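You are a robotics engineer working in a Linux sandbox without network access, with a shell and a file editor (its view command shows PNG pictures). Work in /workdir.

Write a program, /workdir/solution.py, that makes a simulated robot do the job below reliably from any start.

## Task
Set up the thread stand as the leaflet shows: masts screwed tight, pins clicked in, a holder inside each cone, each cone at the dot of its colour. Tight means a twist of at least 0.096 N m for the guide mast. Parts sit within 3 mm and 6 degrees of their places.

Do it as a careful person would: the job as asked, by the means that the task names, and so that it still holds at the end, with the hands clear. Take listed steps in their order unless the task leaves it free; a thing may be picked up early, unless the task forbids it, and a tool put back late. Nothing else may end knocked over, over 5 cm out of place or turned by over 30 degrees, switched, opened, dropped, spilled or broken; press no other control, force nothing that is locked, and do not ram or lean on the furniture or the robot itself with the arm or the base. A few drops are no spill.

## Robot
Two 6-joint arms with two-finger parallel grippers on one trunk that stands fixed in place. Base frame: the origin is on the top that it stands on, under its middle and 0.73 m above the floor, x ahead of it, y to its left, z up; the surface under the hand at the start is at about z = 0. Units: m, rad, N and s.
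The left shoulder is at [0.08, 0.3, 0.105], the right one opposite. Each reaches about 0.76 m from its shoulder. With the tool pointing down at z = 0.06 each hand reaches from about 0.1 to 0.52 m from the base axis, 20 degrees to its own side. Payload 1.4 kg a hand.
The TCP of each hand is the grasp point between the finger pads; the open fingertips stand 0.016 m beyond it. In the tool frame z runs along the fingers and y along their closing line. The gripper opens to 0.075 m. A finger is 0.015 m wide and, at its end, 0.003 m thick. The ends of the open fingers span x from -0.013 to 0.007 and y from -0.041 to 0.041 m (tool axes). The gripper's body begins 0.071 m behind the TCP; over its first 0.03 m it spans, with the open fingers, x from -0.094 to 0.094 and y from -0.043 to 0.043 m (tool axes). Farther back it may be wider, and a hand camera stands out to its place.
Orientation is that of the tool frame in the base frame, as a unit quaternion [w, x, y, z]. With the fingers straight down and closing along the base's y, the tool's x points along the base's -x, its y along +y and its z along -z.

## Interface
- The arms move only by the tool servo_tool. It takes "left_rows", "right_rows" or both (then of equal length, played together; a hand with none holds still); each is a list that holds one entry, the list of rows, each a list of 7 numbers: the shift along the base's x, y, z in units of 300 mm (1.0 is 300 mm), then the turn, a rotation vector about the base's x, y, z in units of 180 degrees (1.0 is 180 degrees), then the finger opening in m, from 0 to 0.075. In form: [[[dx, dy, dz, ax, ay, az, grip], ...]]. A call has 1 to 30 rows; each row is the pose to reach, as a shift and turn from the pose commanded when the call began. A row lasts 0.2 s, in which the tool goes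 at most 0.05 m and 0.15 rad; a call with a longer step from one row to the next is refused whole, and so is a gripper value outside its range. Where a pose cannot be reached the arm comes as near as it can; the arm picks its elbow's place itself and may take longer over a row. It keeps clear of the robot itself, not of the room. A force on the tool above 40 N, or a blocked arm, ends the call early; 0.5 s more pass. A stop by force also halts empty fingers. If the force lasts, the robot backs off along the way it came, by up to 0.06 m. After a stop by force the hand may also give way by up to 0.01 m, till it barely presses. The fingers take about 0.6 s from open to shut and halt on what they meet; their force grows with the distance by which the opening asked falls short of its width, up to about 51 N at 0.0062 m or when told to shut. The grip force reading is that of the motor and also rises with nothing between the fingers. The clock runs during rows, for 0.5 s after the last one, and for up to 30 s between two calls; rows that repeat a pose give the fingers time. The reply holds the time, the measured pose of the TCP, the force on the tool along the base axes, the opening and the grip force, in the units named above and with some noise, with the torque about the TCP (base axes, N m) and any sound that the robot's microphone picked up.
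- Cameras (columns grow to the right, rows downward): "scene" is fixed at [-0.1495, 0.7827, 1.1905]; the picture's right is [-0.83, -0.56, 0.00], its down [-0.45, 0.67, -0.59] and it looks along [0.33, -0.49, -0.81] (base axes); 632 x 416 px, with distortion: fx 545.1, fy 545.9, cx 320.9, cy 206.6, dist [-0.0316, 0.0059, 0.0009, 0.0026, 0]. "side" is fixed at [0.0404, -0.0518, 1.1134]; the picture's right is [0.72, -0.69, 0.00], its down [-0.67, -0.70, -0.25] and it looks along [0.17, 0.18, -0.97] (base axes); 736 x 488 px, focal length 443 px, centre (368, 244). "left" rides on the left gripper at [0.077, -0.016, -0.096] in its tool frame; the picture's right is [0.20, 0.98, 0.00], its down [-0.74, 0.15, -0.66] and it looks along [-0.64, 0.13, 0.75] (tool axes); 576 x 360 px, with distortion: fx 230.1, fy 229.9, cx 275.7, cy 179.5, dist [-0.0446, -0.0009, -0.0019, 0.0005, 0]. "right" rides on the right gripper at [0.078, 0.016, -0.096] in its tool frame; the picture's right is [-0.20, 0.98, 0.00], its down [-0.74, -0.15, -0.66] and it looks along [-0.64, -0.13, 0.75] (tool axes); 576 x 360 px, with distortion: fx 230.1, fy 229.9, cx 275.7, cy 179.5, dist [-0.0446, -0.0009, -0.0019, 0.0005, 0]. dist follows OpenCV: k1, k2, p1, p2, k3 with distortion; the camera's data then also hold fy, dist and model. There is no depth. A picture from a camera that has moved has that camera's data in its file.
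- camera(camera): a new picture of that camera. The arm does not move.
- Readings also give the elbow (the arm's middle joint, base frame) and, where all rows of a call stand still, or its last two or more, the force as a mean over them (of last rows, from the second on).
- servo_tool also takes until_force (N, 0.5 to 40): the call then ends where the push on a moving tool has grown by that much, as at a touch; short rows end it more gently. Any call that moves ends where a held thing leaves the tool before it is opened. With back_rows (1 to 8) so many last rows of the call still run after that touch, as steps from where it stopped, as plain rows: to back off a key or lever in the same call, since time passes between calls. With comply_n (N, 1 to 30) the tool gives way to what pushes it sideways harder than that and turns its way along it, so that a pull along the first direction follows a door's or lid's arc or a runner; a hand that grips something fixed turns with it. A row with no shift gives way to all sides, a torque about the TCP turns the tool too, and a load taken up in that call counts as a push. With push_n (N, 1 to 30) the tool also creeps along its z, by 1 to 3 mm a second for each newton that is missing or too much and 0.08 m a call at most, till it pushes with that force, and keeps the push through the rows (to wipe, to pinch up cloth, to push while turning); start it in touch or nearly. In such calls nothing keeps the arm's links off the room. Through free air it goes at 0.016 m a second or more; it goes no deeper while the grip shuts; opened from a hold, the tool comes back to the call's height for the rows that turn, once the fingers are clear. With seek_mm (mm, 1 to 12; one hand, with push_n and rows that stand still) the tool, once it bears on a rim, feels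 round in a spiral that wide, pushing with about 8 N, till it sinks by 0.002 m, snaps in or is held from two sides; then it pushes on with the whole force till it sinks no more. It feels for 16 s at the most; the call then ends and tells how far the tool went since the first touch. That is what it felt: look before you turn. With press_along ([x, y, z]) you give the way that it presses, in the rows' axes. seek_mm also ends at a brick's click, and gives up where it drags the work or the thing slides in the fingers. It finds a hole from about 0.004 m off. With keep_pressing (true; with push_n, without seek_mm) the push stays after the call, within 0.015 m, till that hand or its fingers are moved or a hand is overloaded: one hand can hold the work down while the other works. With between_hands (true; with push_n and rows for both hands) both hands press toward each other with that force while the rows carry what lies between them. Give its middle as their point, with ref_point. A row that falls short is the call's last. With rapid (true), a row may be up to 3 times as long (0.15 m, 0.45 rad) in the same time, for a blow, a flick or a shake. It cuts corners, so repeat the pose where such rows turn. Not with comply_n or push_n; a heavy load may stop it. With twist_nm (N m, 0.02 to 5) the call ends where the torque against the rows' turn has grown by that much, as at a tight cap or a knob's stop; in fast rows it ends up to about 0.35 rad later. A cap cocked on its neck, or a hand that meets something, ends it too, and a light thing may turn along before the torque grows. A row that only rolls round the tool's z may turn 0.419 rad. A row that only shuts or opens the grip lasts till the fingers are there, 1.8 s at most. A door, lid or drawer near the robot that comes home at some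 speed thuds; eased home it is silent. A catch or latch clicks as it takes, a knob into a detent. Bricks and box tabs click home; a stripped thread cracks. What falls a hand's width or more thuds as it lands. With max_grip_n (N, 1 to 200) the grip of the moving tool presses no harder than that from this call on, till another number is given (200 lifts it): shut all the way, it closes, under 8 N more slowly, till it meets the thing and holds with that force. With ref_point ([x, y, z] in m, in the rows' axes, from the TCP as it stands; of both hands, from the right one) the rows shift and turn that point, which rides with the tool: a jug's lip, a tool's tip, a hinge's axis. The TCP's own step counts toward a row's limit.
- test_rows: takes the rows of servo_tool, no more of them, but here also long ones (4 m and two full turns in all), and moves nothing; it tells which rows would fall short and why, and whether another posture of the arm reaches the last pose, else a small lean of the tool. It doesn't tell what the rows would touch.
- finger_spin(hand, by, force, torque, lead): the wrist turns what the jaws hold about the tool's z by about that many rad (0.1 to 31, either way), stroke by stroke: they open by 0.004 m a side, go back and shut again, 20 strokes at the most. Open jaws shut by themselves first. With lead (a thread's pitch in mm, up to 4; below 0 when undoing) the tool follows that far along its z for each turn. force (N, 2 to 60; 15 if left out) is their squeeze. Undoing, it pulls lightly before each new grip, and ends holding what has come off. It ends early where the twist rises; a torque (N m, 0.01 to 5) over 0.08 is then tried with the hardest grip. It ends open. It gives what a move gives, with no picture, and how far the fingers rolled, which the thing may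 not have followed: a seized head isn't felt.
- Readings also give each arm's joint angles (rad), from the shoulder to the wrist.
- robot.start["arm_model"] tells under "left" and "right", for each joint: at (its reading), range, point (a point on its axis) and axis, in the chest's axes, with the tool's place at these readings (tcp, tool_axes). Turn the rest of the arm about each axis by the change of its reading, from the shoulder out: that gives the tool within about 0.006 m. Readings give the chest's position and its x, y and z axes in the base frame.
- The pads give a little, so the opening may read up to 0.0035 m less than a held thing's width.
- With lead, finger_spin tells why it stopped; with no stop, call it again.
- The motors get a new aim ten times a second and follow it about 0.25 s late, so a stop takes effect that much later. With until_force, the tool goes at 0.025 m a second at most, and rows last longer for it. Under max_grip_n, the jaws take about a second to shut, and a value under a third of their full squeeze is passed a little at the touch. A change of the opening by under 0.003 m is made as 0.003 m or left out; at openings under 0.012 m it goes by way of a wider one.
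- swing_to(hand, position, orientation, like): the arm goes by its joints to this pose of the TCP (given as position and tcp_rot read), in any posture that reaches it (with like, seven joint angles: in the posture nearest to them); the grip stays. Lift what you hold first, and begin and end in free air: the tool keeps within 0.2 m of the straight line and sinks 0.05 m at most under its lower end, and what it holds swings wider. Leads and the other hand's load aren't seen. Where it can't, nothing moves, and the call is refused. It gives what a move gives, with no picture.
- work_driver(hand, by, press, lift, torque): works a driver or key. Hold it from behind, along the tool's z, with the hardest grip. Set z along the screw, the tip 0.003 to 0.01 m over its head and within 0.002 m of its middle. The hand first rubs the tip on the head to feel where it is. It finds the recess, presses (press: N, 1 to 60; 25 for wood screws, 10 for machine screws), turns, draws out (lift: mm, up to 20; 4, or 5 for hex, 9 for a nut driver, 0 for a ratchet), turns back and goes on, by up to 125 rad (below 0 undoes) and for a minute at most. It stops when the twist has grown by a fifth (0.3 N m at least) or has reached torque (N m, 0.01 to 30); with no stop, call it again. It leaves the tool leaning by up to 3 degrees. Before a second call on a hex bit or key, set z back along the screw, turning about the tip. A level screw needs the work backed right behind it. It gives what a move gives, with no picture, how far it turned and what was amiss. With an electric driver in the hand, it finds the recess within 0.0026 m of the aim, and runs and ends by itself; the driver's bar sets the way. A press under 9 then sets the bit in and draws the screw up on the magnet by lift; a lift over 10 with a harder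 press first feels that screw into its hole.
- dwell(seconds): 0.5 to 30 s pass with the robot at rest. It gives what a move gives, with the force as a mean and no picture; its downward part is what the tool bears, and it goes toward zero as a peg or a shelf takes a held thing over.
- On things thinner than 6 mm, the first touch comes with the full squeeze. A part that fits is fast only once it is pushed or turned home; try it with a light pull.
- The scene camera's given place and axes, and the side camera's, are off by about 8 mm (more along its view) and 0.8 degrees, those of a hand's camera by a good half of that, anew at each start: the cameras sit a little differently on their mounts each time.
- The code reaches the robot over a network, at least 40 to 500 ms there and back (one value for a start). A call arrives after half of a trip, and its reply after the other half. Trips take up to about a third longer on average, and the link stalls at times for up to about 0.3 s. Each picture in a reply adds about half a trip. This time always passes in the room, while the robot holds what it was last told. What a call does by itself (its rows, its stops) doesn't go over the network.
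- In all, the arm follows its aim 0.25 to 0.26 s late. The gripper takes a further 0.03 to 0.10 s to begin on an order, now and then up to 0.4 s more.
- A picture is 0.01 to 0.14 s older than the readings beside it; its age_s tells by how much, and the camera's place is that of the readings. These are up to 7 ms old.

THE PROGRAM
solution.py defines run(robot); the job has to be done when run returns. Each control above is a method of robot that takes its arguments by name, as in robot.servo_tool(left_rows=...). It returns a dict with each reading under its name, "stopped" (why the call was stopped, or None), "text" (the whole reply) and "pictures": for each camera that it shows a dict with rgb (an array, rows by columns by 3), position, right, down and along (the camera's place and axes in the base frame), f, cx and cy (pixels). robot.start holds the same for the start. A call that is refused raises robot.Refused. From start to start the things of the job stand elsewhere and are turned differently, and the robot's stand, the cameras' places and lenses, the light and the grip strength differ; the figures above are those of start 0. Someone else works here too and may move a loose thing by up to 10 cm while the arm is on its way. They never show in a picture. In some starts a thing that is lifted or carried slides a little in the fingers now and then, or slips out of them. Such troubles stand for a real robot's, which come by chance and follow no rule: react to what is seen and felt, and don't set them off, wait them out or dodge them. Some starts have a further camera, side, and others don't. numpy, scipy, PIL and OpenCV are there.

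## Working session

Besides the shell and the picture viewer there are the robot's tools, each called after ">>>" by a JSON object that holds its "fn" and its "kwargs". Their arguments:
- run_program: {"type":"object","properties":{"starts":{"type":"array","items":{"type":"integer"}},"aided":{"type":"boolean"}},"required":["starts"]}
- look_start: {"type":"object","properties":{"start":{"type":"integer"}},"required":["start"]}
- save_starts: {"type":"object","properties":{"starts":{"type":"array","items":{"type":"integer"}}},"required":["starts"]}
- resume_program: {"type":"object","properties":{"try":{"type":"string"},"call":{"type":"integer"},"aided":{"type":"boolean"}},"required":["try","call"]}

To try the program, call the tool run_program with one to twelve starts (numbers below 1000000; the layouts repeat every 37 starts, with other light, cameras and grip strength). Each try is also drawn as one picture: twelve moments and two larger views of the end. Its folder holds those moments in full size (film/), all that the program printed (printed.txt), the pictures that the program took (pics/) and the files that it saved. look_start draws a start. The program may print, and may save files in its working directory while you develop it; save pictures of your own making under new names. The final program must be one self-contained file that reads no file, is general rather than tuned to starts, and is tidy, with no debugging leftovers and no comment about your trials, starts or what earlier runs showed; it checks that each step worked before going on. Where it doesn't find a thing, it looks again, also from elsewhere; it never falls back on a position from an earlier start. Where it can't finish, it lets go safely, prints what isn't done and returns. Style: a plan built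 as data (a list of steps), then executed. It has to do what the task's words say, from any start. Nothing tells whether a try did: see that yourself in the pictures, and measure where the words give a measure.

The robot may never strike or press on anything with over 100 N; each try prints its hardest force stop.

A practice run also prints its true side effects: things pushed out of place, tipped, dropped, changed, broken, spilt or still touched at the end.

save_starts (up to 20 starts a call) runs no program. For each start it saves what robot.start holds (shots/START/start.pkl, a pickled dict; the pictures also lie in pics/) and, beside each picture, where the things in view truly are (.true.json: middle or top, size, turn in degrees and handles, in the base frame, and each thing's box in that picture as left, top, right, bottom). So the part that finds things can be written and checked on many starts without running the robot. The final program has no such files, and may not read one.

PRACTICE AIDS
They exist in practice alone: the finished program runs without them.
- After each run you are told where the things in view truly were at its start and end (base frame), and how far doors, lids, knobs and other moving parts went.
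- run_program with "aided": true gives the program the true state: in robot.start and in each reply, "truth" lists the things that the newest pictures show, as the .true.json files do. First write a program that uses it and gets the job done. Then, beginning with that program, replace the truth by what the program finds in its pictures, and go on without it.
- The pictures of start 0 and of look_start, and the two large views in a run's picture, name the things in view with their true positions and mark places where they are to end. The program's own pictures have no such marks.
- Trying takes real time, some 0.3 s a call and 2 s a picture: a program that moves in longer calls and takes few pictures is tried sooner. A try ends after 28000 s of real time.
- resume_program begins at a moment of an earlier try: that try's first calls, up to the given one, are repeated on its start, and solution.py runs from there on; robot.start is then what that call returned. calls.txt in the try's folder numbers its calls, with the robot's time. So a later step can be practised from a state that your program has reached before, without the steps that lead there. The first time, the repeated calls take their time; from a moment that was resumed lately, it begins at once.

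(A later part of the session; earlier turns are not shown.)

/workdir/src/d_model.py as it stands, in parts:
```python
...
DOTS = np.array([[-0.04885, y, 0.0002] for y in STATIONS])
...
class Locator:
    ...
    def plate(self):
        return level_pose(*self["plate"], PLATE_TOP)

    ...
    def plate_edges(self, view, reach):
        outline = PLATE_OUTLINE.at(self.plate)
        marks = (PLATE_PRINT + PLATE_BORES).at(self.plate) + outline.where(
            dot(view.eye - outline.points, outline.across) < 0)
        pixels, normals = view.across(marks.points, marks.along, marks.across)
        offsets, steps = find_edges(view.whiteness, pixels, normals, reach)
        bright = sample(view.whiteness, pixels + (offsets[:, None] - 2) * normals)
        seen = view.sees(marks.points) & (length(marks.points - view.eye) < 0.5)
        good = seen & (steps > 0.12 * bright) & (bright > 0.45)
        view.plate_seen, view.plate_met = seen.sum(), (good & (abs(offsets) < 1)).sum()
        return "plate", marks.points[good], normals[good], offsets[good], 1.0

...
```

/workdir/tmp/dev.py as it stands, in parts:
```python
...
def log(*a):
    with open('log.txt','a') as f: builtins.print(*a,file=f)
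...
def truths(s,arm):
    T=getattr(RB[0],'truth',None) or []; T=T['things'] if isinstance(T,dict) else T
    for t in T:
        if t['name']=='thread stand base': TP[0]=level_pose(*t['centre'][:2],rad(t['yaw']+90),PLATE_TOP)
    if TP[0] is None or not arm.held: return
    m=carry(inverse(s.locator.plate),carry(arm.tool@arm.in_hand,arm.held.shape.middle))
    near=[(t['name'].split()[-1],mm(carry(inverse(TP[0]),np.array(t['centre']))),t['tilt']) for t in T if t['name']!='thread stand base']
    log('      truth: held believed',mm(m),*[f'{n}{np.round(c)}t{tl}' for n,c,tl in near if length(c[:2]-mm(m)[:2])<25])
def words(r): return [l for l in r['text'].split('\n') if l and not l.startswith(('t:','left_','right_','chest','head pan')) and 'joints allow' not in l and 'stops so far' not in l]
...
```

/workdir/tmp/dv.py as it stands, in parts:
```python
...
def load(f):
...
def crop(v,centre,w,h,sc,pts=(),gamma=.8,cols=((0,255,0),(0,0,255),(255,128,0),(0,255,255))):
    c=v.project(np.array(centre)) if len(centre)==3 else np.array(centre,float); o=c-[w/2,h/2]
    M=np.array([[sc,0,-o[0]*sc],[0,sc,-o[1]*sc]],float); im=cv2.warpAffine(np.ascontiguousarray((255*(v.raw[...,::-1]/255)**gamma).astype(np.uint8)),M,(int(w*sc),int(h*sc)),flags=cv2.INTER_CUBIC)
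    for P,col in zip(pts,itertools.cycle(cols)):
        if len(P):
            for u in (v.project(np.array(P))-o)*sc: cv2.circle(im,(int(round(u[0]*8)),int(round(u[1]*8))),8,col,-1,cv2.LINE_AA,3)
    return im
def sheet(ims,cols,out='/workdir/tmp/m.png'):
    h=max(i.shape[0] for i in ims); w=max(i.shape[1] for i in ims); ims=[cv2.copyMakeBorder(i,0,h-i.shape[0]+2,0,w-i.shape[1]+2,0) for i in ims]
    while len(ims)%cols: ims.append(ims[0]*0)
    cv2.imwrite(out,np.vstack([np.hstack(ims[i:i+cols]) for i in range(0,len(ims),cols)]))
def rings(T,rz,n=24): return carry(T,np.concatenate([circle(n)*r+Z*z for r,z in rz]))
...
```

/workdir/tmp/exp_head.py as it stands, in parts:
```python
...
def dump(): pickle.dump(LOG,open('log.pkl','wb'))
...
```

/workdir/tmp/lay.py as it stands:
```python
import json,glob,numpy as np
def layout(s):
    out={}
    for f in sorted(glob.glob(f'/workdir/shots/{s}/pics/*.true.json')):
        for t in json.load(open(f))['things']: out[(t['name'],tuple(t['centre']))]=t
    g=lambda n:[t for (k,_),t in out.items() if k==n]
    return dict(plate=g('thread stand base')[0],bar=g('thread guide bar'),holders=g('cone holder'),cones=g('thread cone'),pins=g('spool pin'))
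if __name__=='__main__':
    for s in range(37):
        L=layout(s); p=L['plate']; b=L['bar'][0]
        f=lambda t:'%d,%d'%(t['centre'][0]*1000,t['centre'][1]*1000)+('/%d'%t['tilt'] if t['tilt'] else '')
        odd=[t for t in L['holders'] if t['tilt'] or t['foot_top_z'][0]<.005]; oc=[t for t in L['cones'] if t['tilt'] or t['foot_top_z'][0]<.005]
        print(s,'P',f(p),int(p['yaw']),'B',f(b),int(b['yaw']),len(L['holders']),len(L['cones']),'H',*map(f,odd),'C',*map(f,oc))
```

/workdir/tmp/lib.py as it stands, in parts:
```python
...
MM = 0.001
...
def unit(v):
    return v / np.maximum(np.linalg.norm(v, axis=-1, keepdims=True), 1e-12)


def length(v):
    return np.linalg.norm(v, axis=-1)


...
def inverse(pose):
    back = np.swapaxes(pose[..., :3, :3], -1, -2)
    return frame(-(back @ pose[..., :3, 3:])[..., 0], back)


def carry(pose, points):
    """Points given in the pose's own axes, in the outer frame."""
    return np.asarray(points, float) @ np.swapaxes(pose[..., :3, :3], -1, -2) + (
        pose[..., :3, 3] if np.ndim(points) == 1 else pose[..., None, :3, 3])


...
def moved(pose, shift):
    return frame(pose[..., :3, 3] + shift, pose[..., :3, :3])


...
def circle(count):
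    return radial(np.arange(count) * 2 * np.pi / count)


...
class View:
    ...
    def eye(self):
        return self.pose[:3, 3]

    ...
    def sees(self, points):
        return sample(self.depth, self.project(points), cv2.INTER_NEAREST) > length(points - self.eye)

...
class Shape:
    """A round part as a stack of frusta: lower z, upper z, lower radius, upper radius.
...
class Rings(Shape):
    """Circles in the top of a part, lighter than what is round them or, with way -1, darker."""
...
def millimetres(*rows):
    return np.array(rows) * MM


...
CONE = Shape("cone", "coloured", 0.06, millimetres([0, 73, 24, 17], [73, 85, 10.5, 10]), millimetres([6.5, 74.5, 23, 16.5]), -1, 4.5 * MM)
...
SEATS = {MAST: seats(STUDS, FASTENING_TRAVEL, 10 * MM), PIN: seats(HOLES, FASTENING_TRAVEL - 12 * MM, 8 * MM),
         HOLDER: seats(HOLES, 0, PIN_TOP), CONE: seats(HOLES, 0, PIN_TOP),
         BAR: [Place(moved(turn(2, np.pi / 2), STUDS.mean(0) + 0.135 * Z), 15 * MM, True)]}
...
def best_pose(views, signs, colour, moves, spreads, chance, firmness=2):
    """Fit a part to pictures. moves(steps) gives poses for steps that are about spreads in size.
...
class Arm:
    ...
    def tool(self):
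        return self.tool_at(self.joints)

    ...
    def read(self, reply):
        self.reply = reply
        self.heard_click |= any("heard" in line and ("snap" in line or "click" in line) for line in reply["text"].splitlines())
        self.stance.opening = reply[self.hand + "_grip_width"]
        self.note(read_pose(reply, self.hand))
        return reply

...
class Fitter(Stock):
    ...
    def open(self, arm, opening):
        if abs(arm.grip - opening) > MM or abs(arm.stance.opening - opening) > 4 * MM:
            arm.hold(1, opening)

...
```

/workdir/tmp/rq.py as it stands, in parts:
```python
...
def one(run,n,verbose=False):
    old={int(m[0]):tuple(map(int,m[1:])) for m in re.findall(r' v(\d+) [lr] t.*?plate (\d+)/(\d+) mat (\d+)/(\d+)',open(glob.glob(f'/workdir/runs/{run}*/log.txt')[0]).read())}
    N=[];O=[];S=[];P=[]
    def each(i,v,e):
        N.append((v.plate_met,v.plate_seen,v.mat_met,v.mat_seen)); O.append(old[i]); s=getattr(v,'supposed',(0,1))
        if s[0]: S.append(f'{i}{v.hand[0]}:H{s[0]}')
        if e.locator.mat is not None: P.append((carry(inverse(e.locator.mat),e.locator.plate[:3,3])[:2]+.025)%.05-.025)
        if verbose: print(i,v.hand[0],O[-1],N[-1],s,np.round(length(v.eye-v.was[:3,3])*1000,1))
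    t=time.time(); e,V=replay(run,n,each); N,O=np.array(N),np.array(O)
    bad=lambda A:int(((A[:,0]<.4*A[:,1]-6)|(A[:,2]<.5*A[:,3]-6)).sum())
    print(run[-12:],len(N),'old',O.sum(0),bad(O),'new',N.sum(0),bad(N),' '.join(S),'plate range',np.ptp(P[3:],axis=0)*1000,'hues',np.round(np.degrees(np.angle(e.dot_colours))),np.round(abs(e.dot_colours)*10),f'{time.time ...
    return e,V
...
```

```bash
cd /workdir; cat > tmp/a_.py <<'E'
from dv import *
import re
ch=np.random.default_rng(0)
# calibrate ring radius and height from multi-view
res=[]
for run in sorted(glob.glob('/workdir/runs/040_*')):
    L=open(run+'/log.txt').read(); a=L[L.index('== 18'):]
    ns=[int(x) for x in re.findall(r'\n  v(\d+) ',a)]
    V=[load(f'{run}/v{n:03d}.pkl') for n in ns]; V=[v for v in V if v.ok and v.plate_met>0] if hasattr(V[0],'plate_met') else [v for v in V if v.ok]
    V=V[-3:]
    print(run[-3:],end=' ')
    for i,s in enumerate(SEATS[CONE]):
        outs=[]
        for v in V:
            T=v.plate@s.pose; top=carry(T,Z*.085); d=v.eye-top
            if d[2]/length(d)<0.7 or not v.sees(carry(T,circle(8)*.012+Z*.09)).all(): continue
            best=None
            sg=(Rings([Z*.085],7*MM,-1),)
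            pose,m=best_pose([v],sg,None,lambda st: moved(T,st@np.array([T[:3,0],T[:3,1]])),[2*MM]*2,ch,0.5)
            outs.append((carry(inverse(T),pose[:3,3])[:2]*1000,m,unit(d)))
        print('|',*[f'{o[0]:.1f},{o[1]:.1f}' for o,m,_ in outs],end=' ')
    print()
E
cd tmp; python3 a_.py
```

```text
222 | -2.6,0.6 | -0.7,0.5 -1.1,0.5 | 0.0,2.3 -0.0,2.1 | -0.4,2.0 -0.5,2.2 | -1.7,0.5 -1.7,0.6 
226 | -1.9,1.4 | 0.4,1.0 0.7,1.2 | -0.4,-2.3 -0.4,-2.3 | 0.4,0.4 0.8,0.3 | -1.2,-0.1 
228 | | 1.3,1.7 0.7,1.8 0.7,1.8 | 1.3,0.5 1.3,0.4 | 1.1,-0.1 | 
229 | -0.9,1.3 | 0.4,1.3 | -0.8,1.7 -0.6,1.7 -0.8,1.5 | 0.5,1.9 1.0,1.8 0.8,1.9 | -1.7,0.4 
230 | 1.6,-0.3 | 0.4,1.6 0.4,1.7 0.3,1.7 | 1.4,2.1 1.3,2.1 1.4,1.9 | 1.9,0.2 | 
232 | -0.9,1.5 | 0.5,0.4 | 0.0,-1.6 0.2,-1.9 | 0.3,1.1 0.5,0.9 | 
233 | -2.1,0.9 | -0.3,1.6 -0.2,1.7 -0.3,1.7 | -1.8,-0.9 | 0.5,0.6 | -0.0,-0.8 
236 | | -0.9,1.9 -1.1,1.9 -0.9,1.8 | 0.1,-1.2 -0.4,-0.7 0.1,-1.4 | 0.2,-0.3 | 
243 | 0.4,0.3 | 1.6,-0.3 | 1.8,0.8 1.9,0.5 2.0,1.0 | 1.8,1.1 1.8,1.3 | -0.2,1.9 
244 | | -0.8,2.1 | -0.9,-1.6 | -0.2,1.4 -0.3,1.6 | -1.5,-0.1 
245 | -0.1,2.2 | -1.8,-0.3 | -2.1,0.5 -2.0,0.6 | -1.4,1.2 -1.1,1.0 -1.7,1.2 | -1.2,-1.5 
253 | -1.1,-0.7 | -1.3,0.7 | -1.5,0.5 | -1.8,1.5 -1.9,1.5 -1.6,1.8 | -1.6,-1.8 -1.6,-1.3 
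```

```bash
cd /workdir; cat src/g_arm.py; sed -n 745,757p runs/040_start236/calls.txt | cut -c1-300
```

```text
# ---------------------------------------------------------------- moving an arm

FRICTION_LAG = np.array([5, 12, 14, 12, 10, 11]) * 1e-3
STIFFNESS = np.array([80, 80, 80, 10, 10, 5])
ROW_SHIFT, ROW_TURN = 0.045, 0.14


def blend(start, end, parts):
    """Poses at these parts of the straight way from start to end."""
    return nudge(start, twist(start, end) * np.asarray(parts)[:, None])


class Arm:
    """One arm, moved in terms of where its hand truly is."""

    def __init__(self, robot, hand, eyes):
        self.robot, self.hand, self.eyes, self.locator = robot, hand, eyes, eyes.locator
        self.stance = Stance(posture(hand, read_pose(robot.start, hand)), np.zeros(6))
        self.aim, self.aim_known = self.stance.q, False
        self.lags, self.lags_seen = np.tile(FRICTION_LAG, (2, 1)), np.zeros((2, 6))
        self.grip, self.bias, self.load_at = OPEN, np.zeros(6), 0 * Z
        self.rest, self.held, self.in_hand = self.stance.q, None, None
        self.way_out, self.clear_level, self.width, self.heard_click = None, None, OPEN, False
        self.mishaps = []
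        self.read(robot.start)

    @property
    def joints(self):
        return self.locator.true_joints(self.hand, self.stance)

    @property
    def tool(self):
        return self.tool_at(self.joints)

    def tool_at(self, joints):
        return self.locator.base(self.hand) @ forward(self.hand, joints)

    def solve(self, tools):
        return posture(self.hand, inverse(self.locator.base(self.hand)) @ tools)

    def counted(self, joints):
        """What the motors count in these postures."""
        return joints - self.locator.joint_error(self.hand, Stance(joints, np.zeros(6), self.stance.load))

    def room(self, joints):
        """How far postures are from the limits, both truly and as the motors count."""
        return np.minimum(joint_room(joints), joint_room(self.counted(joints)))

    def lag(self, heading):
        """By how much each joint trails its aim when it goes that way."""
        return heading * np.where(heading > 0, *self.lags)

    def learn_lag(self, travelled):
        """Note how far the joints that have just moved freely were left behind."""
        behind = (self.aim - self.bias - self.stance.q) * np.sign(travelled)
        telling = (np.outer([1, -1], travelled) > 0.012) & (abs(behind - FRICTION_LAG) < 0.018)
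        self.lags_seen += telling
        self.lags += telling * (behind - self.lags) / np.minimum(self.lags_seen + 2, 10)

    def take(self, part, in_hand):
        """Note what the hand holds, and its pose in the tool's frame."""
        self.held, self.in_hand, self.width = part, in_hand, self.stance.opening
        self.stance.load, self.load_at = (part.shape.mass, carry(in_hand, part.shape.middle)) if part else (0.0, 0 * Z)

    def has_hold(self):
        return self.stance.opening > self.held.shape.frusta[:, 2].min() * 0.8

    def check_hold(self):
        """Bring the pose of what is held up to date. A tapered part that slides lets the fingers close further."""
        part = self.held
        if not part:
            return
        if "left the tool" in self.reply["text"]:
            self.hold(4)
        if self.has_hold() and part.shape in (HOLDER, CONE):
            slide = part.shape.level_of(self.stance.opening) - part.shape.level_of(self.width)
            if slide > 2 * MM:
                self.take(part, self.in_hand @ frame(-slide * Z))
        part.pose = self.tool @ self.in_hand
        if not self.has_hold():
            raise Trouble(f"the {part.shape.name} has slipped out of the fingers")

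    def read(self, reply):
        self.reply = reply
        self.heard_click |= any("heard" in line and ("snap" in line or "click" in line) for line in reply["text"].splitlines())
        self.stance.opening = reply[self.hand + "_grip_width"]
        self.note(read_pose(reply, self.hand))
        return reply

    def note(self, pose):
        """Take in the tool's pose as the motors count it."""
        q = posture(self.hand, pose)
        pull = (self.aim - self.bias if self.aim_known else 2 * q - self.stance.q) - q
        self.stance.q, self.stance.heading = q, np.where(abs(pull) > 0.003, np.sign(pull), self.stance.heading)
        if not self.aim_known:
            self.aim = q + self.bias + self.lag(self.stance.heading)

    def rows(self, start, poses):
        rows = np.c_[twist(start, poses) / ([0.3] * 3 + [np.pi] * 3), np.full(len(poses), self.grip)]
        return {self.hand + "_rows": [rows.tolist()]}

    def send(self, aims, grip=None, **options):
        """Command these joint angles as rows, as many calls as it takes."""
        self.grip = self.grip if grip is None else float(np.clip(grip, 0, OPEN))
        poses, stride = [forward(self.hand, self.aim)], 3 if options.get("rapid") else 1
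        for pose in forward(self.hand, aims):
            step = twist(poses[-1], pose)
            count = int(max(length(step[:3]) / ROW_SHIFT, length(step[3:]) / ROW_TURN) / stride) + 1
            poses.extend(blend(poses[-1], pose, np.arange(1, count + 1) / count))
        for first in range(0, len(poses) - 1, 30):
            part = np.array(poses[first + 1:first + 31])
            try:
                reply = self.robot.servo_tool(**self.rows(poses[first], part), **options)
            except self.robot.Refused as refusal:
                raise Trouble(f"the {self.hand} arm refused a move: {refusal}") from None
            self.aim = posture(self.hand, part[-1])
            short = bool(reply["stopped"]) or "out of reach" in reply["text"]
            if short or {"push_n", "comply_n"} & set(options):
                self.aim_known = False
            self.read(reply)
            if short:
                break
        return self.reply

    def hold(self, rows, grip=None, **options):
        return self.send(np.tile(self.aim, (rows, 1)), grip, **options)

    def anchor(self):
        """Command the present pose outright, so that it is known what later rows start from."""
        if self.aim_known:
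            return
        pose = forward(self.hand, self.aim)
        *xyz, w = Rotation.from_matrix(pose[:3, :3]).as_quat().tolist()
        try:
            reply = self.robot.swing_to(hand=self.hand, position=pose[:3, 3].tolist(), orientation=[w, *xyz],
                                        like=list(self.reply[self.hand + "_joint angles"]))
        except self.robot.Refused:
            return
        self.aim_known = not reply["stopped"]
        self.read(reply)

    def strain(self, joints, force, point):
        """How far the soft joints have to be led for a point of the hand to exert a force."""
        frames = self.locator.links(self.hand, joints)
        levers = joint_twists(frames, carry(frames[..., 6, :, :], point))[..., :3, :]
        return (np.asarray(force, float)[..., None] * levers).sum(-2) / STIFFNESS

    def aims(self, path, force=0 * Z, point=0 * Z):
        """What to command for true postures while point pushes with force, and how much of that is due to loads.

        Each joint is led by the lag that friction gives it and by what the load bends it.
        """
        here, heading = self.joints, self.stance.heading
        lead, aims = np.clip(self.aim - self.bias - self.stance.q, -1.8 * FRICTION_LAG, 1.8 * FRICTION_LAG), []
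        for joints in path:
            going = abs(joints - here) > 0.0015
            way = np.where(going, np.sign(joints - here), heading)
            lead = np.where(going, self.lag(way), lead)
            here, heading = np.where(going, joints, here), way
            stance = Stance(joints - self.locator.joint_error(self.hand, self.stance), heading, self.stance.load)
            aims.append(joints - self.locator.joint_error(self.hand, stance) + lead)
        bias = self.strain(path, Z * 9.81 * self.stance.load, self.load_at) + self.strain(path, force, point)
        return np.clip(aims + bias, LOWEST, HIGHEST), bias

    def may_follow(self, path):
        """Whether the robot, which keeps the hand off its own body, would let it go through these postures."""
        try:
            reply = self.robot.test_rows(**self.rows(forward(self.hand, self.aim), forward(self.hand, self.aims(path)[0])))
        except self.robot.Refused:
            return True
        return "would meet" not in reply["text"] or "other arm" in reply["text"]

    def follow(self, path, rest=0, free=False, force=0 * Z, point=0 * Z, **options):
        """Go through true postures, a row each, while point pushes with force.

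        rest: rows of standing still at the end. free: nothing is touched on the way.
        """
        if not joint_room(np.asarray(path)).min() > -0.6:
            raise Trouble(f"the {self.hand} hand cannot reach that far")
        aims, bias = self.aims(path, force, point)
        start, self.bias = self.stance.q, bias[-1]
        reply = self.send(np.r_[aims, np.tile(aims[-1], (rest, 1))], **options)
        if free and self.aim_known:
            self.learn_lag(self.stance.q - start)
        return reply

    def glide(self, goal, pace=0.012, **options):
        """Take the hand straight to a pose, by pace metres a row."""
        step = twist(self.tool, goal)
        count = int(max(length(step[:3]) / pace, length(step[3:]) / 0.08)) + 1
        path = self.solve(blend(self.tool, goal, np.arange(1, count + 1) / count))
        if joint_room(path).min() < -0.1:
            raise Trouble(f"the {self.hand} hand cannot reach that far")
        return self.follow(path, **options)

    def miss(self, goal, point):
        """By how much a point of the hand is off its goal; a tilt counts as 3 cm a radian."""
        shift = (carry(self.tool, point) - carry(goal, point)) * [1, 1, 0.6]
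        return np.hypot(length(shift), 0.03 * length(twist(self.tool, goal)[3:]))

    def settle(self, goal, tolerance, point=np.zeros(3), tries=6):
        """Nudge the joints until a point of the hand is within tolerance of its place at goal, unless it is held up far off."""
        for _ in range(tries):
            if not tolerance < self.miss(goal, point) < 0.012:
                break
            frames = self.locator.links(self.hand, self.joints)
            levers = joint_twists(frames, carry(frames[6], point)) * np.c_[[1, 1, 0.6, 0.03, 0.03, 0.03]]
            wanted = levers @ (self.solve(goal) - self.joints)
            options = []
            for chosen in itertools.product((0, 1), repeat=6):
                step = np.linalg.lstsq(np.r_[levers * chosen, 0.01 * np.eye(6)], np.r_[wanted, np.zeros(6)], rcond=None)[0]
                jerk = length(levers.T) * chosen * np.where(step * self.stance.heading > 0, 0.002, 0.003)
                if any(chosen):
                    options.append((length(levers @ step - wanted) ** 2 + jerk @ jerk, step.tolist()))
            step = np.array(min(options)[1])
            behind = (self.aim - self.bias - self.stance.q) * np.sign(step)
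            lead = np.where(behind > 0.6 * abs(self.lag(np.sign(step))), behind * np.sign(step), self.lag(np.sign(step)))
            self.send([np.where(abs(step) > 1e-4, self.stance.q + self.bias + step + lead, self.aim)] * 2)
        return self.miss(goal, point)


745 1833.3 s servo_tool
746 1834.7 s servo_tool
747 1835.1 s camera
748 1837.0 s servo_tool
749 1838.4 s servo_tool
750 1839.7 s servo_tool
751 1841.1 s servo_tool
752 1842.5 s servo_tool
753 1843.7 s servo_tool
754 1845.4 s servo_tool
755 1847.4 s servo_tool
756 1847.9 s camera
757 1856.1 s servo_tool
```

```bash
cd /workdir; cat > tmp/a_.py <<'E'
from dv import *
import re
ch=np.random.default_rng(0)
rows=[]
for run in sorted(glob.glob('/workdir/runs/040_*')):
    L=open(run+'/log.txt').read(); a=L[L.index('== 18'):]
    ns=[int(x) for x in re.findall(r'\n  v(\d+) ',a)]
    V=[load(f'{run}/v{n:03d}.pkl') for n in ns]; V=[v for v in V if v.ok][-3:]
    fin={}
    for i,s in enumerate(SEATS[CONE]):
        outs=[]
        for v in V:
            T=v.plate@s.pose; top=carry(T,Z*.085); d=v.eye-top
            if d[2]/length(d)<0.7 or not v.sees(carry(T,circle(8)*.007+Z*.09)).all(): continue
            sg=(Rings([Z*.085],7*MM,-1),)
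            pose,m=best_pose([v],sg,None,lambda st: moved(T,st@np.array([X,Y])),[2*MM]*2,ch,0.5)
            outs.append((pose-T)[:2,3]*1000)
        if outs: fin[i]=np.mean(outs,0)
    last={}
    for m in re.finditer(r'centre off \[([^\]]*)\]\n  v(\d+) .*?centre -> \[([^\]]*)\] \[([^\]]*)\].*?\n  v(\d+) ',L,re.S):
        v=load(f'{run}/v{int(m[2]):03d}.pkl'); foot=(v.tool@v.held[1])[:3,3]
        i=int(np.argmin([length(carry(v.plate,s.pose[:3,3])-foot) for s in SEATS[CONE]]))
        last[i]=(v,np.array(m[1].split(),float),np.array(m[3].split(),float),np.array(m[4].split(),float),int(m[5]))
    for i,(v,o0,o,rot,n2) in last.items():
        if i not in fin: continue
        ty=unit(v.tool[:2,1]); tx=np.array([ty[1],-ty[0]]); 
        if tx@(v.eye[:2]-(v.tool@v.held[1])[:2,3])<0: tx=-tx
        B=np.array([tx,ty]); lean=np.degrees(np.arccos(-v.tool[2,2]))
        rows.append(np.r_[B@fin[i],B@o[:2],B@o0[:2]])
        print(run[-3:],i,v.hand[0],f'lean {lean:3.0f}','final',B@fin[i],f'{length(fin[i]):.1f}','believed',B@o[:2],'z',o[2],'rot',rot,'before',B@o0[:2])
rows=np.array(rows); print(rows.mean(0),rows.std(0)); np.set_printoptions(precision=2); print(np.corrcoef(rows.T))
E
cd tmp; python3 a_.py
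```

```text
222 0 l lean  34 final [ 2.5 -0.8] 2.6 believed [ 0.2 -0.4] z 2.1 rot [-0.2 -0.  -0.1] before [0.3 1.2]
222 1 l lean  66 final [ 0.9 -0.5] 1.0 believed [ 0.  -0.2] z 2.8 rot [-0.2 -0.1  0.3] before [-3.8  0.7]
222 2 l lean  18 final [2.1 0.5] 2.2 believed [-0.8  0.5] z 1.8 rot [-0.3 -0.4  0.3] before [-1.1  0.4]
222 3 l lean  19 final [2.2 0.1] 2.2 believed [-0.2  0.2] z 3.2 rot [-0.2  0.   0.3] before [-1.6  0.9]
222 4 l lean  34 final [1.7 0.6] 1.8 believed [0.3 0.1] z 1.5 rot [-0.1  0.4 -0.1] before [-2.4 -1.5]
226 0 l lean  50 final [ 2.3 -0.3] 2.3 believed [1.8 0.6] z 1.7 rot [0.3 0.5 0.1] before [-2.7  0.4]
226 1 l lean  33 final [0.7 1. ] 1.2 believed [-0.   0.2] z 2.7 rot [ 0.2 -0.1 -0.4] before [-0.9  2. ]
226 2 r lean  18 final [ 2.2 -0.8] 2.3 believed [0.1 0. ] z 1.4 rot [ 0.1  0.1 -0.2] before [1.  1.3]
226 3 l lean  18 final [0.2 0.6] 0.7 believed [-0.4 -0. ] z 2.9 rot [-0.1 -0.1  0.3] before [-0.4 -0. ]
226 4 l lean  34 final [ 1.2 -0.1] 1.2 believed [-0.1  0.4] z 0.6 rot [-0.1 -0.2  0.2] before [0.9 0.3]
228 0 l lean  34 final [-0.5  1.2] 1.3 believed [-0.3  0.4] z 0.9 rot [ 0.4 -0.2  0.8] before [-2.5 -1.2]
228 1 l lean  26 final [1.4 1.3] 2.0 believed [0.5 0.5] z 1.6 rot [ 0.3 -0.3 -0.2] before [0.7 0.5]
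228 2 l lean  17 final [-0.   1.7] 1.7 believed [-0.5 -0.7] z 2.5 rot [-0.2  0.3 -0.1] before [ 0.4 -0.1]
228 3 l lean  19 final [-0.9  1.6] 1.8 believed [ 0.1 -0.5] z 3.3 rot [ 0.3  0.4 -0.4] before [-2.   0.6]
229 0 l lean  34 final [1.4 0.7] 1.5 believed [-0.3  0.4] z 0.8 rot [-0.  -0.1 -0.1] before [-1.2 -1.7]
229 1 r lean  53 final [-0.1 -1.4] 1.4 believed [-0.6 -0.5] z 3.7 rot [-0.4 -0.9 -0.3] before [-1.4 -1.6]
229 2 l lean  18 final [ 1.8 -0.3] 1.8 believed [-0.2 -0.5] z 1.3 rot [-0.   0.6 -0.1] before [ 0.7 -0.6]
229 3 l lean  18 final [1.6 1.3] 2.1 believed [-0.8  0.8] z 3.2 rot [-0.1 -0.  -0.2] before [ 0.4 -0.4]
229 4 l lean  34 final [1.7 0.4] 1.7 believed [0.4 0.1] z 1.5 rot [ 0.1 -0.   0.1] before [-2.  -0.3]
230 3 l lean  18 final [ 0.8 -1.8] 1.9 believed [0.5 0.1] z 1.4 rot [0.1 0.3 0.6] before [-0.  -0.1]
230 2 l lean  10 final [ 2.4 -0.5] 2.5 believed [0.5 0.1] z 0.8 rot [ 0.1  0.5 -0.1] before [0.  0.9]
230 1 r lean  59 final [ 1.7 -0.1] 1.7 believed [-0.7 -0.2] z 1.6 rot [ 0.3 -0.1 -0.2] before [-2.5  0.7]
230 0 l lean  10 final [1.6 0.3] 1.6 believed [ 0.5 -0.5] z 2.1 rot [-0.   0.5 -0.2] before [ 1.  -0.5]
232 0 l lean  50 final [1.7 0.4] 1.8 believed [-1.7 -0.5] z 8.0 rot [-0.6 -0.2  0.9] before [-2.9 -1. ]
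232 1 l lean  34 final [0.2 0.6] 0.7 believed [-1.7  0. ] z 2.1 rot [-0.3  0.2 -0.8] before [-3.3  1.8]
232 2 r lean  18 final [ 1.5 -1. ] 1.8 believed [-0.3 -0.4] z 1.1 rot [-0.2 -0.4 -0.3] before [0.4 0.5]
232 3 l lean  18 final [0.8 0.6] 1.1 believed [0.1 0.3] z 2.6 rot [-0.1 -0.1  0.1] before [ 1.1 -0.7]
233 0 r lean  34 final [2.1 1. ] 2.3 believed [0.5 0.2] z 1.3 rot [-0.   0.2  0.2] before [-1.9 -0. ]
233 1 l lean  36 final [1.7 0.2] 1.8 believed [0.2 0. ] z 2.6 rot [ 0.1 -0.1 -0.1] before [-2.6  0.5]
233 2 r lean  18 final [1.6 1.3] 2.0 believed [0.4 0.2] z 1.7 rot [-0.   0.3 -0.7] before [-0.   0.1]
233 3 l lean  17 final [0.5 0.6] 0.8 believed [ 0.8 -0.1] z 0.9 rot [ 0.1 -0.1 -0.2] before [-0.4  0.3]
233 4 l lean  34 final [ 0.  -0.8] 0.8 believed [-0.2  0.1] z 2.0 rot [ 0.1 -0.4 -0.2] before [ 1.1 -0.5]
236 0 r lean  34 final [ 0.9 -0.5] 1.1 believed [ 0.  -0.4] z 1.2 rot [ 0.   0.  -0.4] before [-2.7  2.1]
236 1 l lean  51 final [ 2.  -0.4] 2.1 believed [-0.1 -0.1] z 1.4 rot [ 0.1  0.4 -0.5] before [-4.5 -1.3]
236 2 r lean  10 final [ 1.  -0.6] 1.2 believed [ 0.7 -0.5] z 1.4 rot [-0.6 -0.1  0.2] before [0. 0.]
236 3 r lean  26 final [ 0.1 -0.1] 0.1 believed [ 0.6 -0. ] z 2.2 rot [-0.  -0.1  0.1] before [-1.3 -0.4]
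236 4 l lean  33 final [ 2.  -0.1] 2.0 believed [0.7 0.4] z 1.7 rot [ 0.4  0.6 -0.9] before [ 0.1 -1.3]
243 4 l lean  51 final [-1.5  1.1] 1.9 believed [-1.3  0.5] z 1.4 rot [-0.6  0.2  0.8] before [-0.7 -0.1]
243 3 l lean  18 final [-0.2 -2.2] 2.2 believed [-0.3 -0.5] z 1.5 rot [-0.5 -0.1 -0. ] before [ 0.6 -0.2]
243 2 l lean  18 final [-1.2 -1.7] 2.1 believed [-0.4 -0.5] z 0.6 rot [ 0.1  0.3 -0.2] before [ 0.4 -0.9]
243 1 l lean  18 final [-0.1 -1.6] 1.6 believed [ 0.5 -0.5] z 4.0 rot [ 0.4  0.3 -0.5] before [0.  0.6]
243 0 l lean  10 final [ 0.4 -0.3] 0.5 believed [-0.6  0.1] z 1.7 rot [ 0.2 -0.4  0.4] before [-0.   0.7]
244 1 l lean  35 final [ 2.3 -0.2] 2.3 believed [-0.2 -0.1] z 1.1 rot [0.1 0.1 0.4] before [-0.2  0.5]
244 2 r lean  17 final [ 1.8 -0. ] 1.8 believed [ 0.4 -0.2] z 1.5 rot [-0.1  0.1 -0.1] before [-0.1  1.1]
244 3 l lean  19 final [1.5 0.2] 1.5 believed [ 0.2 -0.2] z 2.4 rot [-0.1  0.2  0.1] before [ 1.2 -0.2]
244 4 l lean  35 final [ 1.5 -0.1] 1.5 believed [-0.4 -0. ] z -0.1 rot [ 0.3  0.1 -0.2] before [-2.5  0.8]
245 0 l lean  15 final [-0.1 -2.2] 2.2 believed [ 0.2 -0. ] z 2.6 rot [ 0.1 -0.1 -0. ] before [0.2 2. ]
245 1 l lean  67 final [ 1.4 -1.2] 1.9 believed [0. 0.] z 1.9 rot [-0.3 -0.2  0.5] before [-2.9 -0.5]
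245 2 l lean  10 final [ 0.5 -2. ] 2.1 believed [-0.4 -0.2] z 2.3 rot [ 0.1 -0.1 -0.1] before [0.5 0.6]
245 3 l lean  10 final [ 1.1 -1.5] 1.9 believed [ 0.3 -0. ] z 3.1 rot [0.4 0.  1. ] before [-0.5  0.3]
245 4 l lean  35 final [ 1.1 -1.6] 1.9 believed [-0.5  0.2] z 0.2 rot [ 0.2 -0.1  0.2] before [-1.1  0.2]
253 0 l lean  34 final [ 0.7 -1.2] 1.3 believed [-0.5 -0.2] z 3.4 rot [-0.2 -0.4 -0.4] before [-0.6  0.1]
253 1 l lean  19 final [ 1.3 -0.7] 1.5 believed [0.3 0.3] z 0.1 rot [ 0.6 -0.1 -0.1] before [-0.4  0.5]
253 2 l lean  11 final [ 0.5 -1.5] 1.6 believed [-0.3 -0.2] z 1.5 rot [ 0.1  0.1 -0.2] before [-1.9 -1.1]
253 3 l lean  10 final [ 1.6 -1.8] 2.4 believed [ 1.3 -0.3] z 1.5 rot [ 0.8  0.  -0. ] before [0.3 0.4]
253 4 l lean  66 final [ 1.6 -1.5] 2.2 believed [-0.2 -0.3] z -0.2 rot [ 0.1 -0.1  0.2] before [-2.5  0.7]
[ 1.1 -0.3 -0.  -0.  -0.8  0.1] [0.9 1.  0.6 0.3 1.4 0.9]
[[ 1.    0.04  0.31  0.2  -0.09  0.09]
 [ 0.04  1.   -0.13  0.37 -0.12 -0.1 ]
 [ 0.31 -0.13  1.    0.04  0.18  0.07]
 [ 0.2   0.37  0.04  1.   -0.02 -0.06]
 [-0.09 -0.12  0.18 -0.02  1.    0.04]
 [ 0.09 -0.1   0.07 -0.06  0.04  1.  ]]
```

```bash
cd /workdir; cat > tmp/a_.py <<'E'
from dv import *
import re
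ch=np.random.default_rng(0)
cases=[]
for run in sorted(glob.glob('/workdir/runs/040_*')):
    L=open(run+'/log.txt').read(); a=L[L.index('== 18'):]
    ns=[int(x) for x in re.findall(r'\n  v(\d+) ',a)]
    V=[load(f'{run}/v{n:03d}.pkl') for n in ns]; V=[v for v in V if v.ok][-3:]
    fin={}
    for i,s in enumerate(SEATS[CONE]):
        outs=[]
        for v in V:
            T=v.plate@s.pose; top=carry(T,Z*.085); d=v.eye-top
            if d[2]/length(d)<0.7 or not v.sees(carry(T,circle(8)*.007+Z*.09)).all(): continue
            sg=(Rings([Z*.085],7*MM,-1),)
            pose,m=best_pose([v],sg,None,lambda st: moved(T,st@np.array([X,Y])),[2*MM]*2,ch,0.5)
            outs.append((pose-T)[:2,3]*1000)
        if outs: fin[i]=np.mean(outs,0)
    last={}
    for m in re.finditer(r'centre off \[([^\]]*)\]\n  v(\d+) .*?centre -> \[([^\]]*)\] \[([^\]]*)\].*?\n  v(\d+) ',L,re.S):
        v=load(f'{run}/v{int(m[2]):03d}.pkl'); foot=(v.tool@v.held[1])[:3,3]
        i=int(np.argmin([length(carry(v.plate,s.pose[:3,3])-foot) for s in SEATS[CONE]]))
        last[i]=(int(m[2]),int(m[5]),v.held[2])
    for i,(n1,n2,col) in last.items():
        if i in fin: cases.append((run,i,n1,n2,col,fin[i]))
pickle.dump(cases,open('/tmp/cones.pkl','wb'))
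E
cd tmp; python3 a_.py
cat > a2_.py <<'E'
from dv import *
ch=np.random.default_rng(0)
cases=pickle.load(open('/tmp/cones.pkl','rb'))
VV=[load(f'{c[0]}/v{c[3]:03d}.pkl') for c in cases]
def cone(lo,hi,w,n): return Shape("cone","coloured",.06,CONE.frusta,millimetres([lo,hi,w,n]),-1,4.5*MM)
def test(name,signs,verbose=False):
    rows=[]
    for (run,i,n1,n2,col,fin),v in zip(cases,VV):
        T=v.plate@SEATS[CONE][i].pose
        tx=unit(v.eye[:2]-T[:2,3]); B=np.array([tx,[-tx[1],tx[0]]])
        pose,m=best_pose([v],signs,col,lambda st: moved(T,st@np.array([X,Y])),[2*MM]*2,ch)
        rows.append(B@((pose-T)[:2,3]*1000-fin))
        if verbose: print(run[-3:],i,B@fin,rows[-1], v.plate_met if hasattr(v,'plate_met') else '')
    rows=np.array(rows); np.set_printoptions(precision=2); print(name,rows.mean(0),rows.std(0),abs(rows).max(0))
test('now',(CONE,),True)
test('ring',(CONE,Rings([Z*.085],7*MM,-1)))
for c in [(6.5,74.5,22.7,16.2),(6.5,74.5,23.3,16.8),(7.5,74.5,23,16.5),(5.5,74.5,23,16.5),(6.5,73.5,23,16.5),(6.5,75.5,23,16.5)]: test(c,(cone(*c),))
E
python3 a2_.py
```

```text
222 0 [2.6 0.6] [-1.9 -0.4] 
222 1 [0.9 0.5] [ 0.7 -0.5] 
222 2 [ 2.1 -0.8] [-0.7 -0.6] 
222 3 [ 2.1 -0.3] [-1.1 -0.1] 
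222 4 [ 1.6 -0.7] [-1.5 -0.2] 
226 0 [2.3 0. ] [-0.3 -0.4] 
226 1 [ 0.6 -1.1] [-1.3 -0.2] 
226 2 [2.1 1.1] [-1.2  0. ] 
226 3 [ 0.1 -0.7] [-0.7 -0.2] 
226 4 [1.2 0. ] [-1.2 -0.2] 
228 0 [-0.6 -1.2] [-0.7 -0.4] 
228 1 [ 1.4 -1.4] [-0.9 -0.3] 
228 2 [-0.2 -1.7] [-0.8  0.4] 
228 3 [-1.1 -1.5] [-0.3  0.7] 
229 0 [ 1.3 -0.8] [-1.2  0.2] 
229 1 [-0.4 -1.3] [-0.4  0.2] 
229 2 [1.8 0.1] [-1.4 -0.1] 
229 3 [ 1.5 -1.4] [-1.3 -0.3] 
229 4 [ 1.6 -0.6] [-1.4 -0. ] 
230 3 [1.  1.6] [-0.7 -0.7] 
230 2 [2.5 0.2] [-2.5 -0.8] 
230 1 [1.7 0.3] [-0.6 -0. ] 
230 0 [ 1.6 -0.5] [-1.2  0.1] 
232 0 [ 1.7 -0.6] [-1.2 -0.1] 
232 1 [ 0.2 -0.6] [-1.  -0.4] 
232 2 [1.4 1.2] [-1.1 -0.2] 
232 3 [ 0.8 -0.7] [-0.1 -0.7] 
233 0 [ 2.2 -0.6] [-1.4 -0.3] 
233 1 [ 1.7 -0.4] [-1.3 -0.2] 
233 2 [ 1.8 -1. ] [-1.1  0.2] 
233 3 [ 0.4 -0.7] [-0.8 -0.2] 
233 4 [0.1 0.8] [-1.4 -0.1] 
236 0 [0.9 0.6] [-1.  -0.5] 
236 1 [2.1 0.2] [-0.8 -0.1] 
236 2 [0.9 0.8] [-1.2 -0.2] 
236 3 [0.1 0.1] [-1.4  0. ] 
236 4 [ 2.  -0.1] [-1.2 -0.3] 
243 4 [-1.6 -1. ] [-0.2  0.1] 
243 3 [0.1 2.2] [-0.7 -0.4] 
243 2 [-1.1  1.8] [-0.8 -0.2] 
243 1 [0.1 1.6] [-1.1  0.3] 
243 0 [0.5 0.3] [-1.2  0.2] 
244 1 [ 2.3 -0. ] [-1.1 -0.2] 
244 2 [1.8 0.3] [-1.1  0. ] 
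244 3 [ 1.5 -0.4] [-1.1 -0.1] 
244 4 [ 1.5 -0. ] [-1.1 -0.2] 
245 0 [0.8 2. ] [ 0.1 -0.2] 
245 1 [1.5 1. ] [0.2 0.5] 
245 2 [0.8 1.9] [-1.  -0.2] 
245 3 [1.4 1.2] [-1. -0.] 
245 4 [1.2 1.5] [-1.  -0.2] 
253 0 [0.8 1.1] [-1.3 -0.1] 
253 1 [1.3 0.6] [-1.2 -0.2] 
253 2 [0.6 1.5] [-0.8 -0.3] 
253 3 [1.7 1.6] [-0.9 -0.3] 
253 4 [1.7 1.4] [-0.5 -0.4] 
now [-0.95 -0.16] [0.5  0.28] [2.47 0.83]
ring [-0.49 -0.15] [0.45 0.29] [1.73 0.77]
(6.5, 74.5, 22.7, 16.2) [-0.66 -0.16] [0.61 0.28] [2.43 0.9 ]
(6.5, 74.5, 23.3, 16.8) [-1.24 -0.16] [0.54 0.28] [2.57 0.77]
(7.5, 74.5, 23, 16.5) [-0.28 -0.14] [0.8  0.29] [2.59 0.82]
(5.5, 74.5, 23, 16.5) [-1.61 -0.16] [0.57 0.29] [2.83 0.83]
(6.5, 73.5, 23, 16.5) [-1.1  -0.15] [0.56 0.29] [2.77 0.8 ]
(6.5, 75.5, 23, 16.5) [-0.81 -0.17] [0.46 0.29] [2.06 0.8 ]
```

```bash
cd /workdir; grep -n "HANDLING = " -A14 src/h_grasp.py; grep -n "class Handling" -A40 src/h_grasp.py | head -70; awk '/^== 13/,/^== 15/' runs/040_start245/log.txt | grep -E "regard|centre|release|astray|pick ->|settle" | cut -c1-200
```

```text
40:HANDLING = {
41-    MAST: Handling([90, 72], leans(0, 10, 18, 26, 34, 42, 50, 58), 38, 200, 1.15, (1.2, 0.3, 20), [-28, 0, -12], (0, 7, 11)),
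42-    PIN: Handling([50], leans(0, 8, 16, 24, 32, 40, 47, 54, 60), 30, 200, 1.1, (1.2, 0.3, 20), [0, 0, -38], (0, 10, 14)),
43-    HOLDER: Handling([17, 20], leans(0, 10, 20, 30, 38, 45, 58, -10, -20, -30, -55), 44, 200, 2.0, (1.0, 1.0, 25), [0, 0, -32], (0, 4, 7)),
44-    CONE: Handling([60, 48], leans(0, 10, 18, 26, 34, 42, 50, 58, -15, -30, -42, -54), 60, 35, 3.0, (1.0, 1.0, 20), [0, 0, -48], (0, 8)),
45-    BAR: Handling([4], range(-40, 41, 8), 40, 200, 1.0, (0.7, 1.2, 25), [0, 0, -28], (5,), (0, 34, -34, 66, -66), 2),
46-}
47-
48-
49-def gaps_round(shape, grips, opening):
50-    """How far the open hand is from the part itself in each grip."""
51-    spheres = hand_spheres("left", opening)
52-    return (Obstacles(shape.rods(), [box(frame(Z), -X, X)]).distance(carry(grips, spheres[:, :3])) - spheres[:, 3]).min(1)
53-
54-
9:class Handling:
10-    """How a kind of part is held.
11-
12-    Its grips are the tool's poses in the part's frame: the pads' middle at a level and an offset
13-    along x, drawn back by shallow, and the tool leant from the part's axis about its closing line.
14-    The part may be spun about its axis in any of them. capture: from how far off it finds its seat.
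15-    play: how far it commonly lies off in the fingers: across and along itself, and pivoted between the pads.
16-    """
17-
18-    def __init__(self, levels, leans, opening, squeeze, capture, play, retreat, shallows=(0,), offsets=(0,), spins=24):
19-        level, lean, shallow, offset = (lattice(levels, leans, shallows, offsets) * [MM, np.pi / 180, MM, MM]).T
20-        self.grips = grip_pose(level, lean, offset) @ frame(-np.outer(shallow, Z))
21-        self.costs = 60 * shallow + 3 * abs(offset) + 8 * abs(level - level[0]) + (lean < -0.1) * (1.2 if len(offsets) == 1 and capture < 1.5 else 0.1)
22-        self.spins = turn(2, np.arange(spins) * 2 * np.pi / spins)
23-        self.opening, self.squeeze, self.capture, self.retreat = opening * MM, squeeze, capture * MM, np.array(retreat) * MM
24-        self.play = np.array([play[0], 0.4, play[1], play[2], 12]) * MM
25-
26-    def way_out(self, grips):
27-        """The hand's move out of each grip: its retreat, or straight back if it comes from the part's side."""
28-        return frame(np.where(grips[..., 2, 2:3] > -0.5, -Z * max(length(self.retreat), 0.038), self.retreat))
29-
30-
31-def grip_pose(level, lean, offset=0.0):
32-    return frame(np.multiply.outer(level, Z) + np.multiply.outer(offset, X)) @ turn(1, np.pi - lean) @ frame(-PAD)
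33-
34-
35-def leans(*upright):
36-    """Leans for a standing part, and those for a lying one."""
37-    return [*upright, *(way * lean for lean in (66, 78, 92, 106, 120, 134) for way in (1, -1))]
38-
39-
40-HANDLING = {
41-    MAST: Handling([90, 72], leans(0, 10, 18, 26, 34, 42, 50, 58), 38, 200, 1.15, (1.2, 0.3, 20), [-28, 0, -12], (0, 7, 11)),
42-    PIN: Handling([50], leans(0, 8, 16, 24, 32, 40, 47, 54, 60), 30, 200, 1.1, (1.2, 0.3, 20), [0, 0, -38], (0, 10, 14)),
43-    HOLDER: Handling([17, 20], leans(0, 10, 20, 30, 38, 45, 58, -10, -20, -30, -55), 44, 200, 2.0, (1.0, 1.0, 25), [0, 0, -32], (0, 4, 7)),
44-    CONE: Handling([60, 48], leans(0, 10, 18, 26, 34, 42, 50, 58, -15, -30, -42, -54), 60, 35, 3.0, (1.0, 1.0, 20), [0, 0, -48], (0, 8)),
45-    BAR: Handling([4], range(-40, 41, 8), 40, 200, 1.0, (0.7, 1.2, 25), [0, 0, -28], (5,), (0, 34, -34, 66, -66), 2),
46-}
47-
48-
49-def gaps_round(shape, grips, opening):
    settle -> 0.9 (0.0s)
    pick -> foot[-17.1   0.   62.3] ax[ 24.7  -0.  -96.9] w36.7 (0.2s)
  [554 t1410] regard foot[-17.1   0.   62.3] ax[ 24.7  -0.  -96.9] w36.7
    regard -> foot[-16.3   1.6  63.3] ax[ 25.4   0.1 -96.7] w36.7 (0.0s)
  [565 t1433] centre off [ 0.1 -2.   0.8]
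  [567 t1435] regard foot[-16.3   1.6  63.3] ax[ 25.4   0.1 -96.7] w36.7
    regard -> foot[-15.2   1.5  63.5] ax[ 24.2   0.2 -97. ] w36.7 (0.1s)
    settle -> 0.2 (0.0s)
    centre -> [0.2 0.  2.6] [ 0.1 -0.1 -0. ] (0.2s)
  [569 t1438] release off [0.2 0.  2.6]
    astray -> 2.1 (0.0s)
    settle -> 1.8 (0.0s)
    pick -> foot[ 44.5   0.  -11.9] ax[-95.8   0.   28.7] w38.5 (0.2s)
  [590 t1493] regard foot[ 44.5   0.  -11.9] ax[-95.8   0.   28.7] w38.5
    regard -> foot[ 45.4   0.9 -11.6] ax[-95.6  -1.4  29.2] w38.5 (0.0s)
  [593 t1499] release off [ 0.3  0.1 -0.5]
    settle -> 1.1 (0.0s)
    pick -> foot[53.5  0.  28. ] ax[-92.4  -0.  -38.2] w36.4 (0.2s)
  [612 t1542] regard foot[53.5  0.  28. ] ax[-92.4  -0.  -38.2] w36.4
    regard -> foot[54.9  1.6 28.8] ax[-92.1  -0.4 -38.9] w36.4 (0.0s)
  [624 t1567] centre off [ 2.2 -2.  -0.6]
  [626 t1568] regard foot[54.9  1.6 28.8] ax[-92.1  -0.4 -38.9] w36.4
    regard -> foot[54.8  1.6 28.9] ax[-92.1  -0.4 -39. ] w36.4 (0.0s)
    settle -> 0.5 (0.0s)
    centre -> [ 0.  -0.   1.9] [-0.3 -0.2  0.5] (0.1s)
  [627 t1571] release off [ 0.  -0.   1.9]
    astray -> 2.3 (0.0s)
```

```bash
cd /workdir; cat > tmp/a2_.py <<'E'
from dv import *
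ch=np.random.default_rng(0)
cases=pickle.load(open('/tmp/cones.pkl','rb'))
ims=[]
for run,i,n1,n2,col,fin in cases:
    if (run[-3:],i) in (('245',0),('243',3),('228',3)):
        for n in (n1,n2):
            v=load(f'{run}/v{n:03d}.pkl'); T=v.plate@SEATS[CONE][i].pose
            P=[rings(T,[(.024,0),(.023,.0065),(.0165,.0745),(.010,.085)],36)]
            if v.held: P.append(rings(v.tool@v.held[1],[(.024,0),(.023,.0065),(.0165,.0745),(.010,.085)],36))
            P.append(carry(v.plate,np.concatenate([circle(12)*.0066+d for d in DOTS])))
            ims.append(crop(v,carry(T,np.array([0,0,.04])),220,170,2.8,P))
sheet(ims,2)
E
cd tmp; python3 a2_.py
```

```text
(no output)
```

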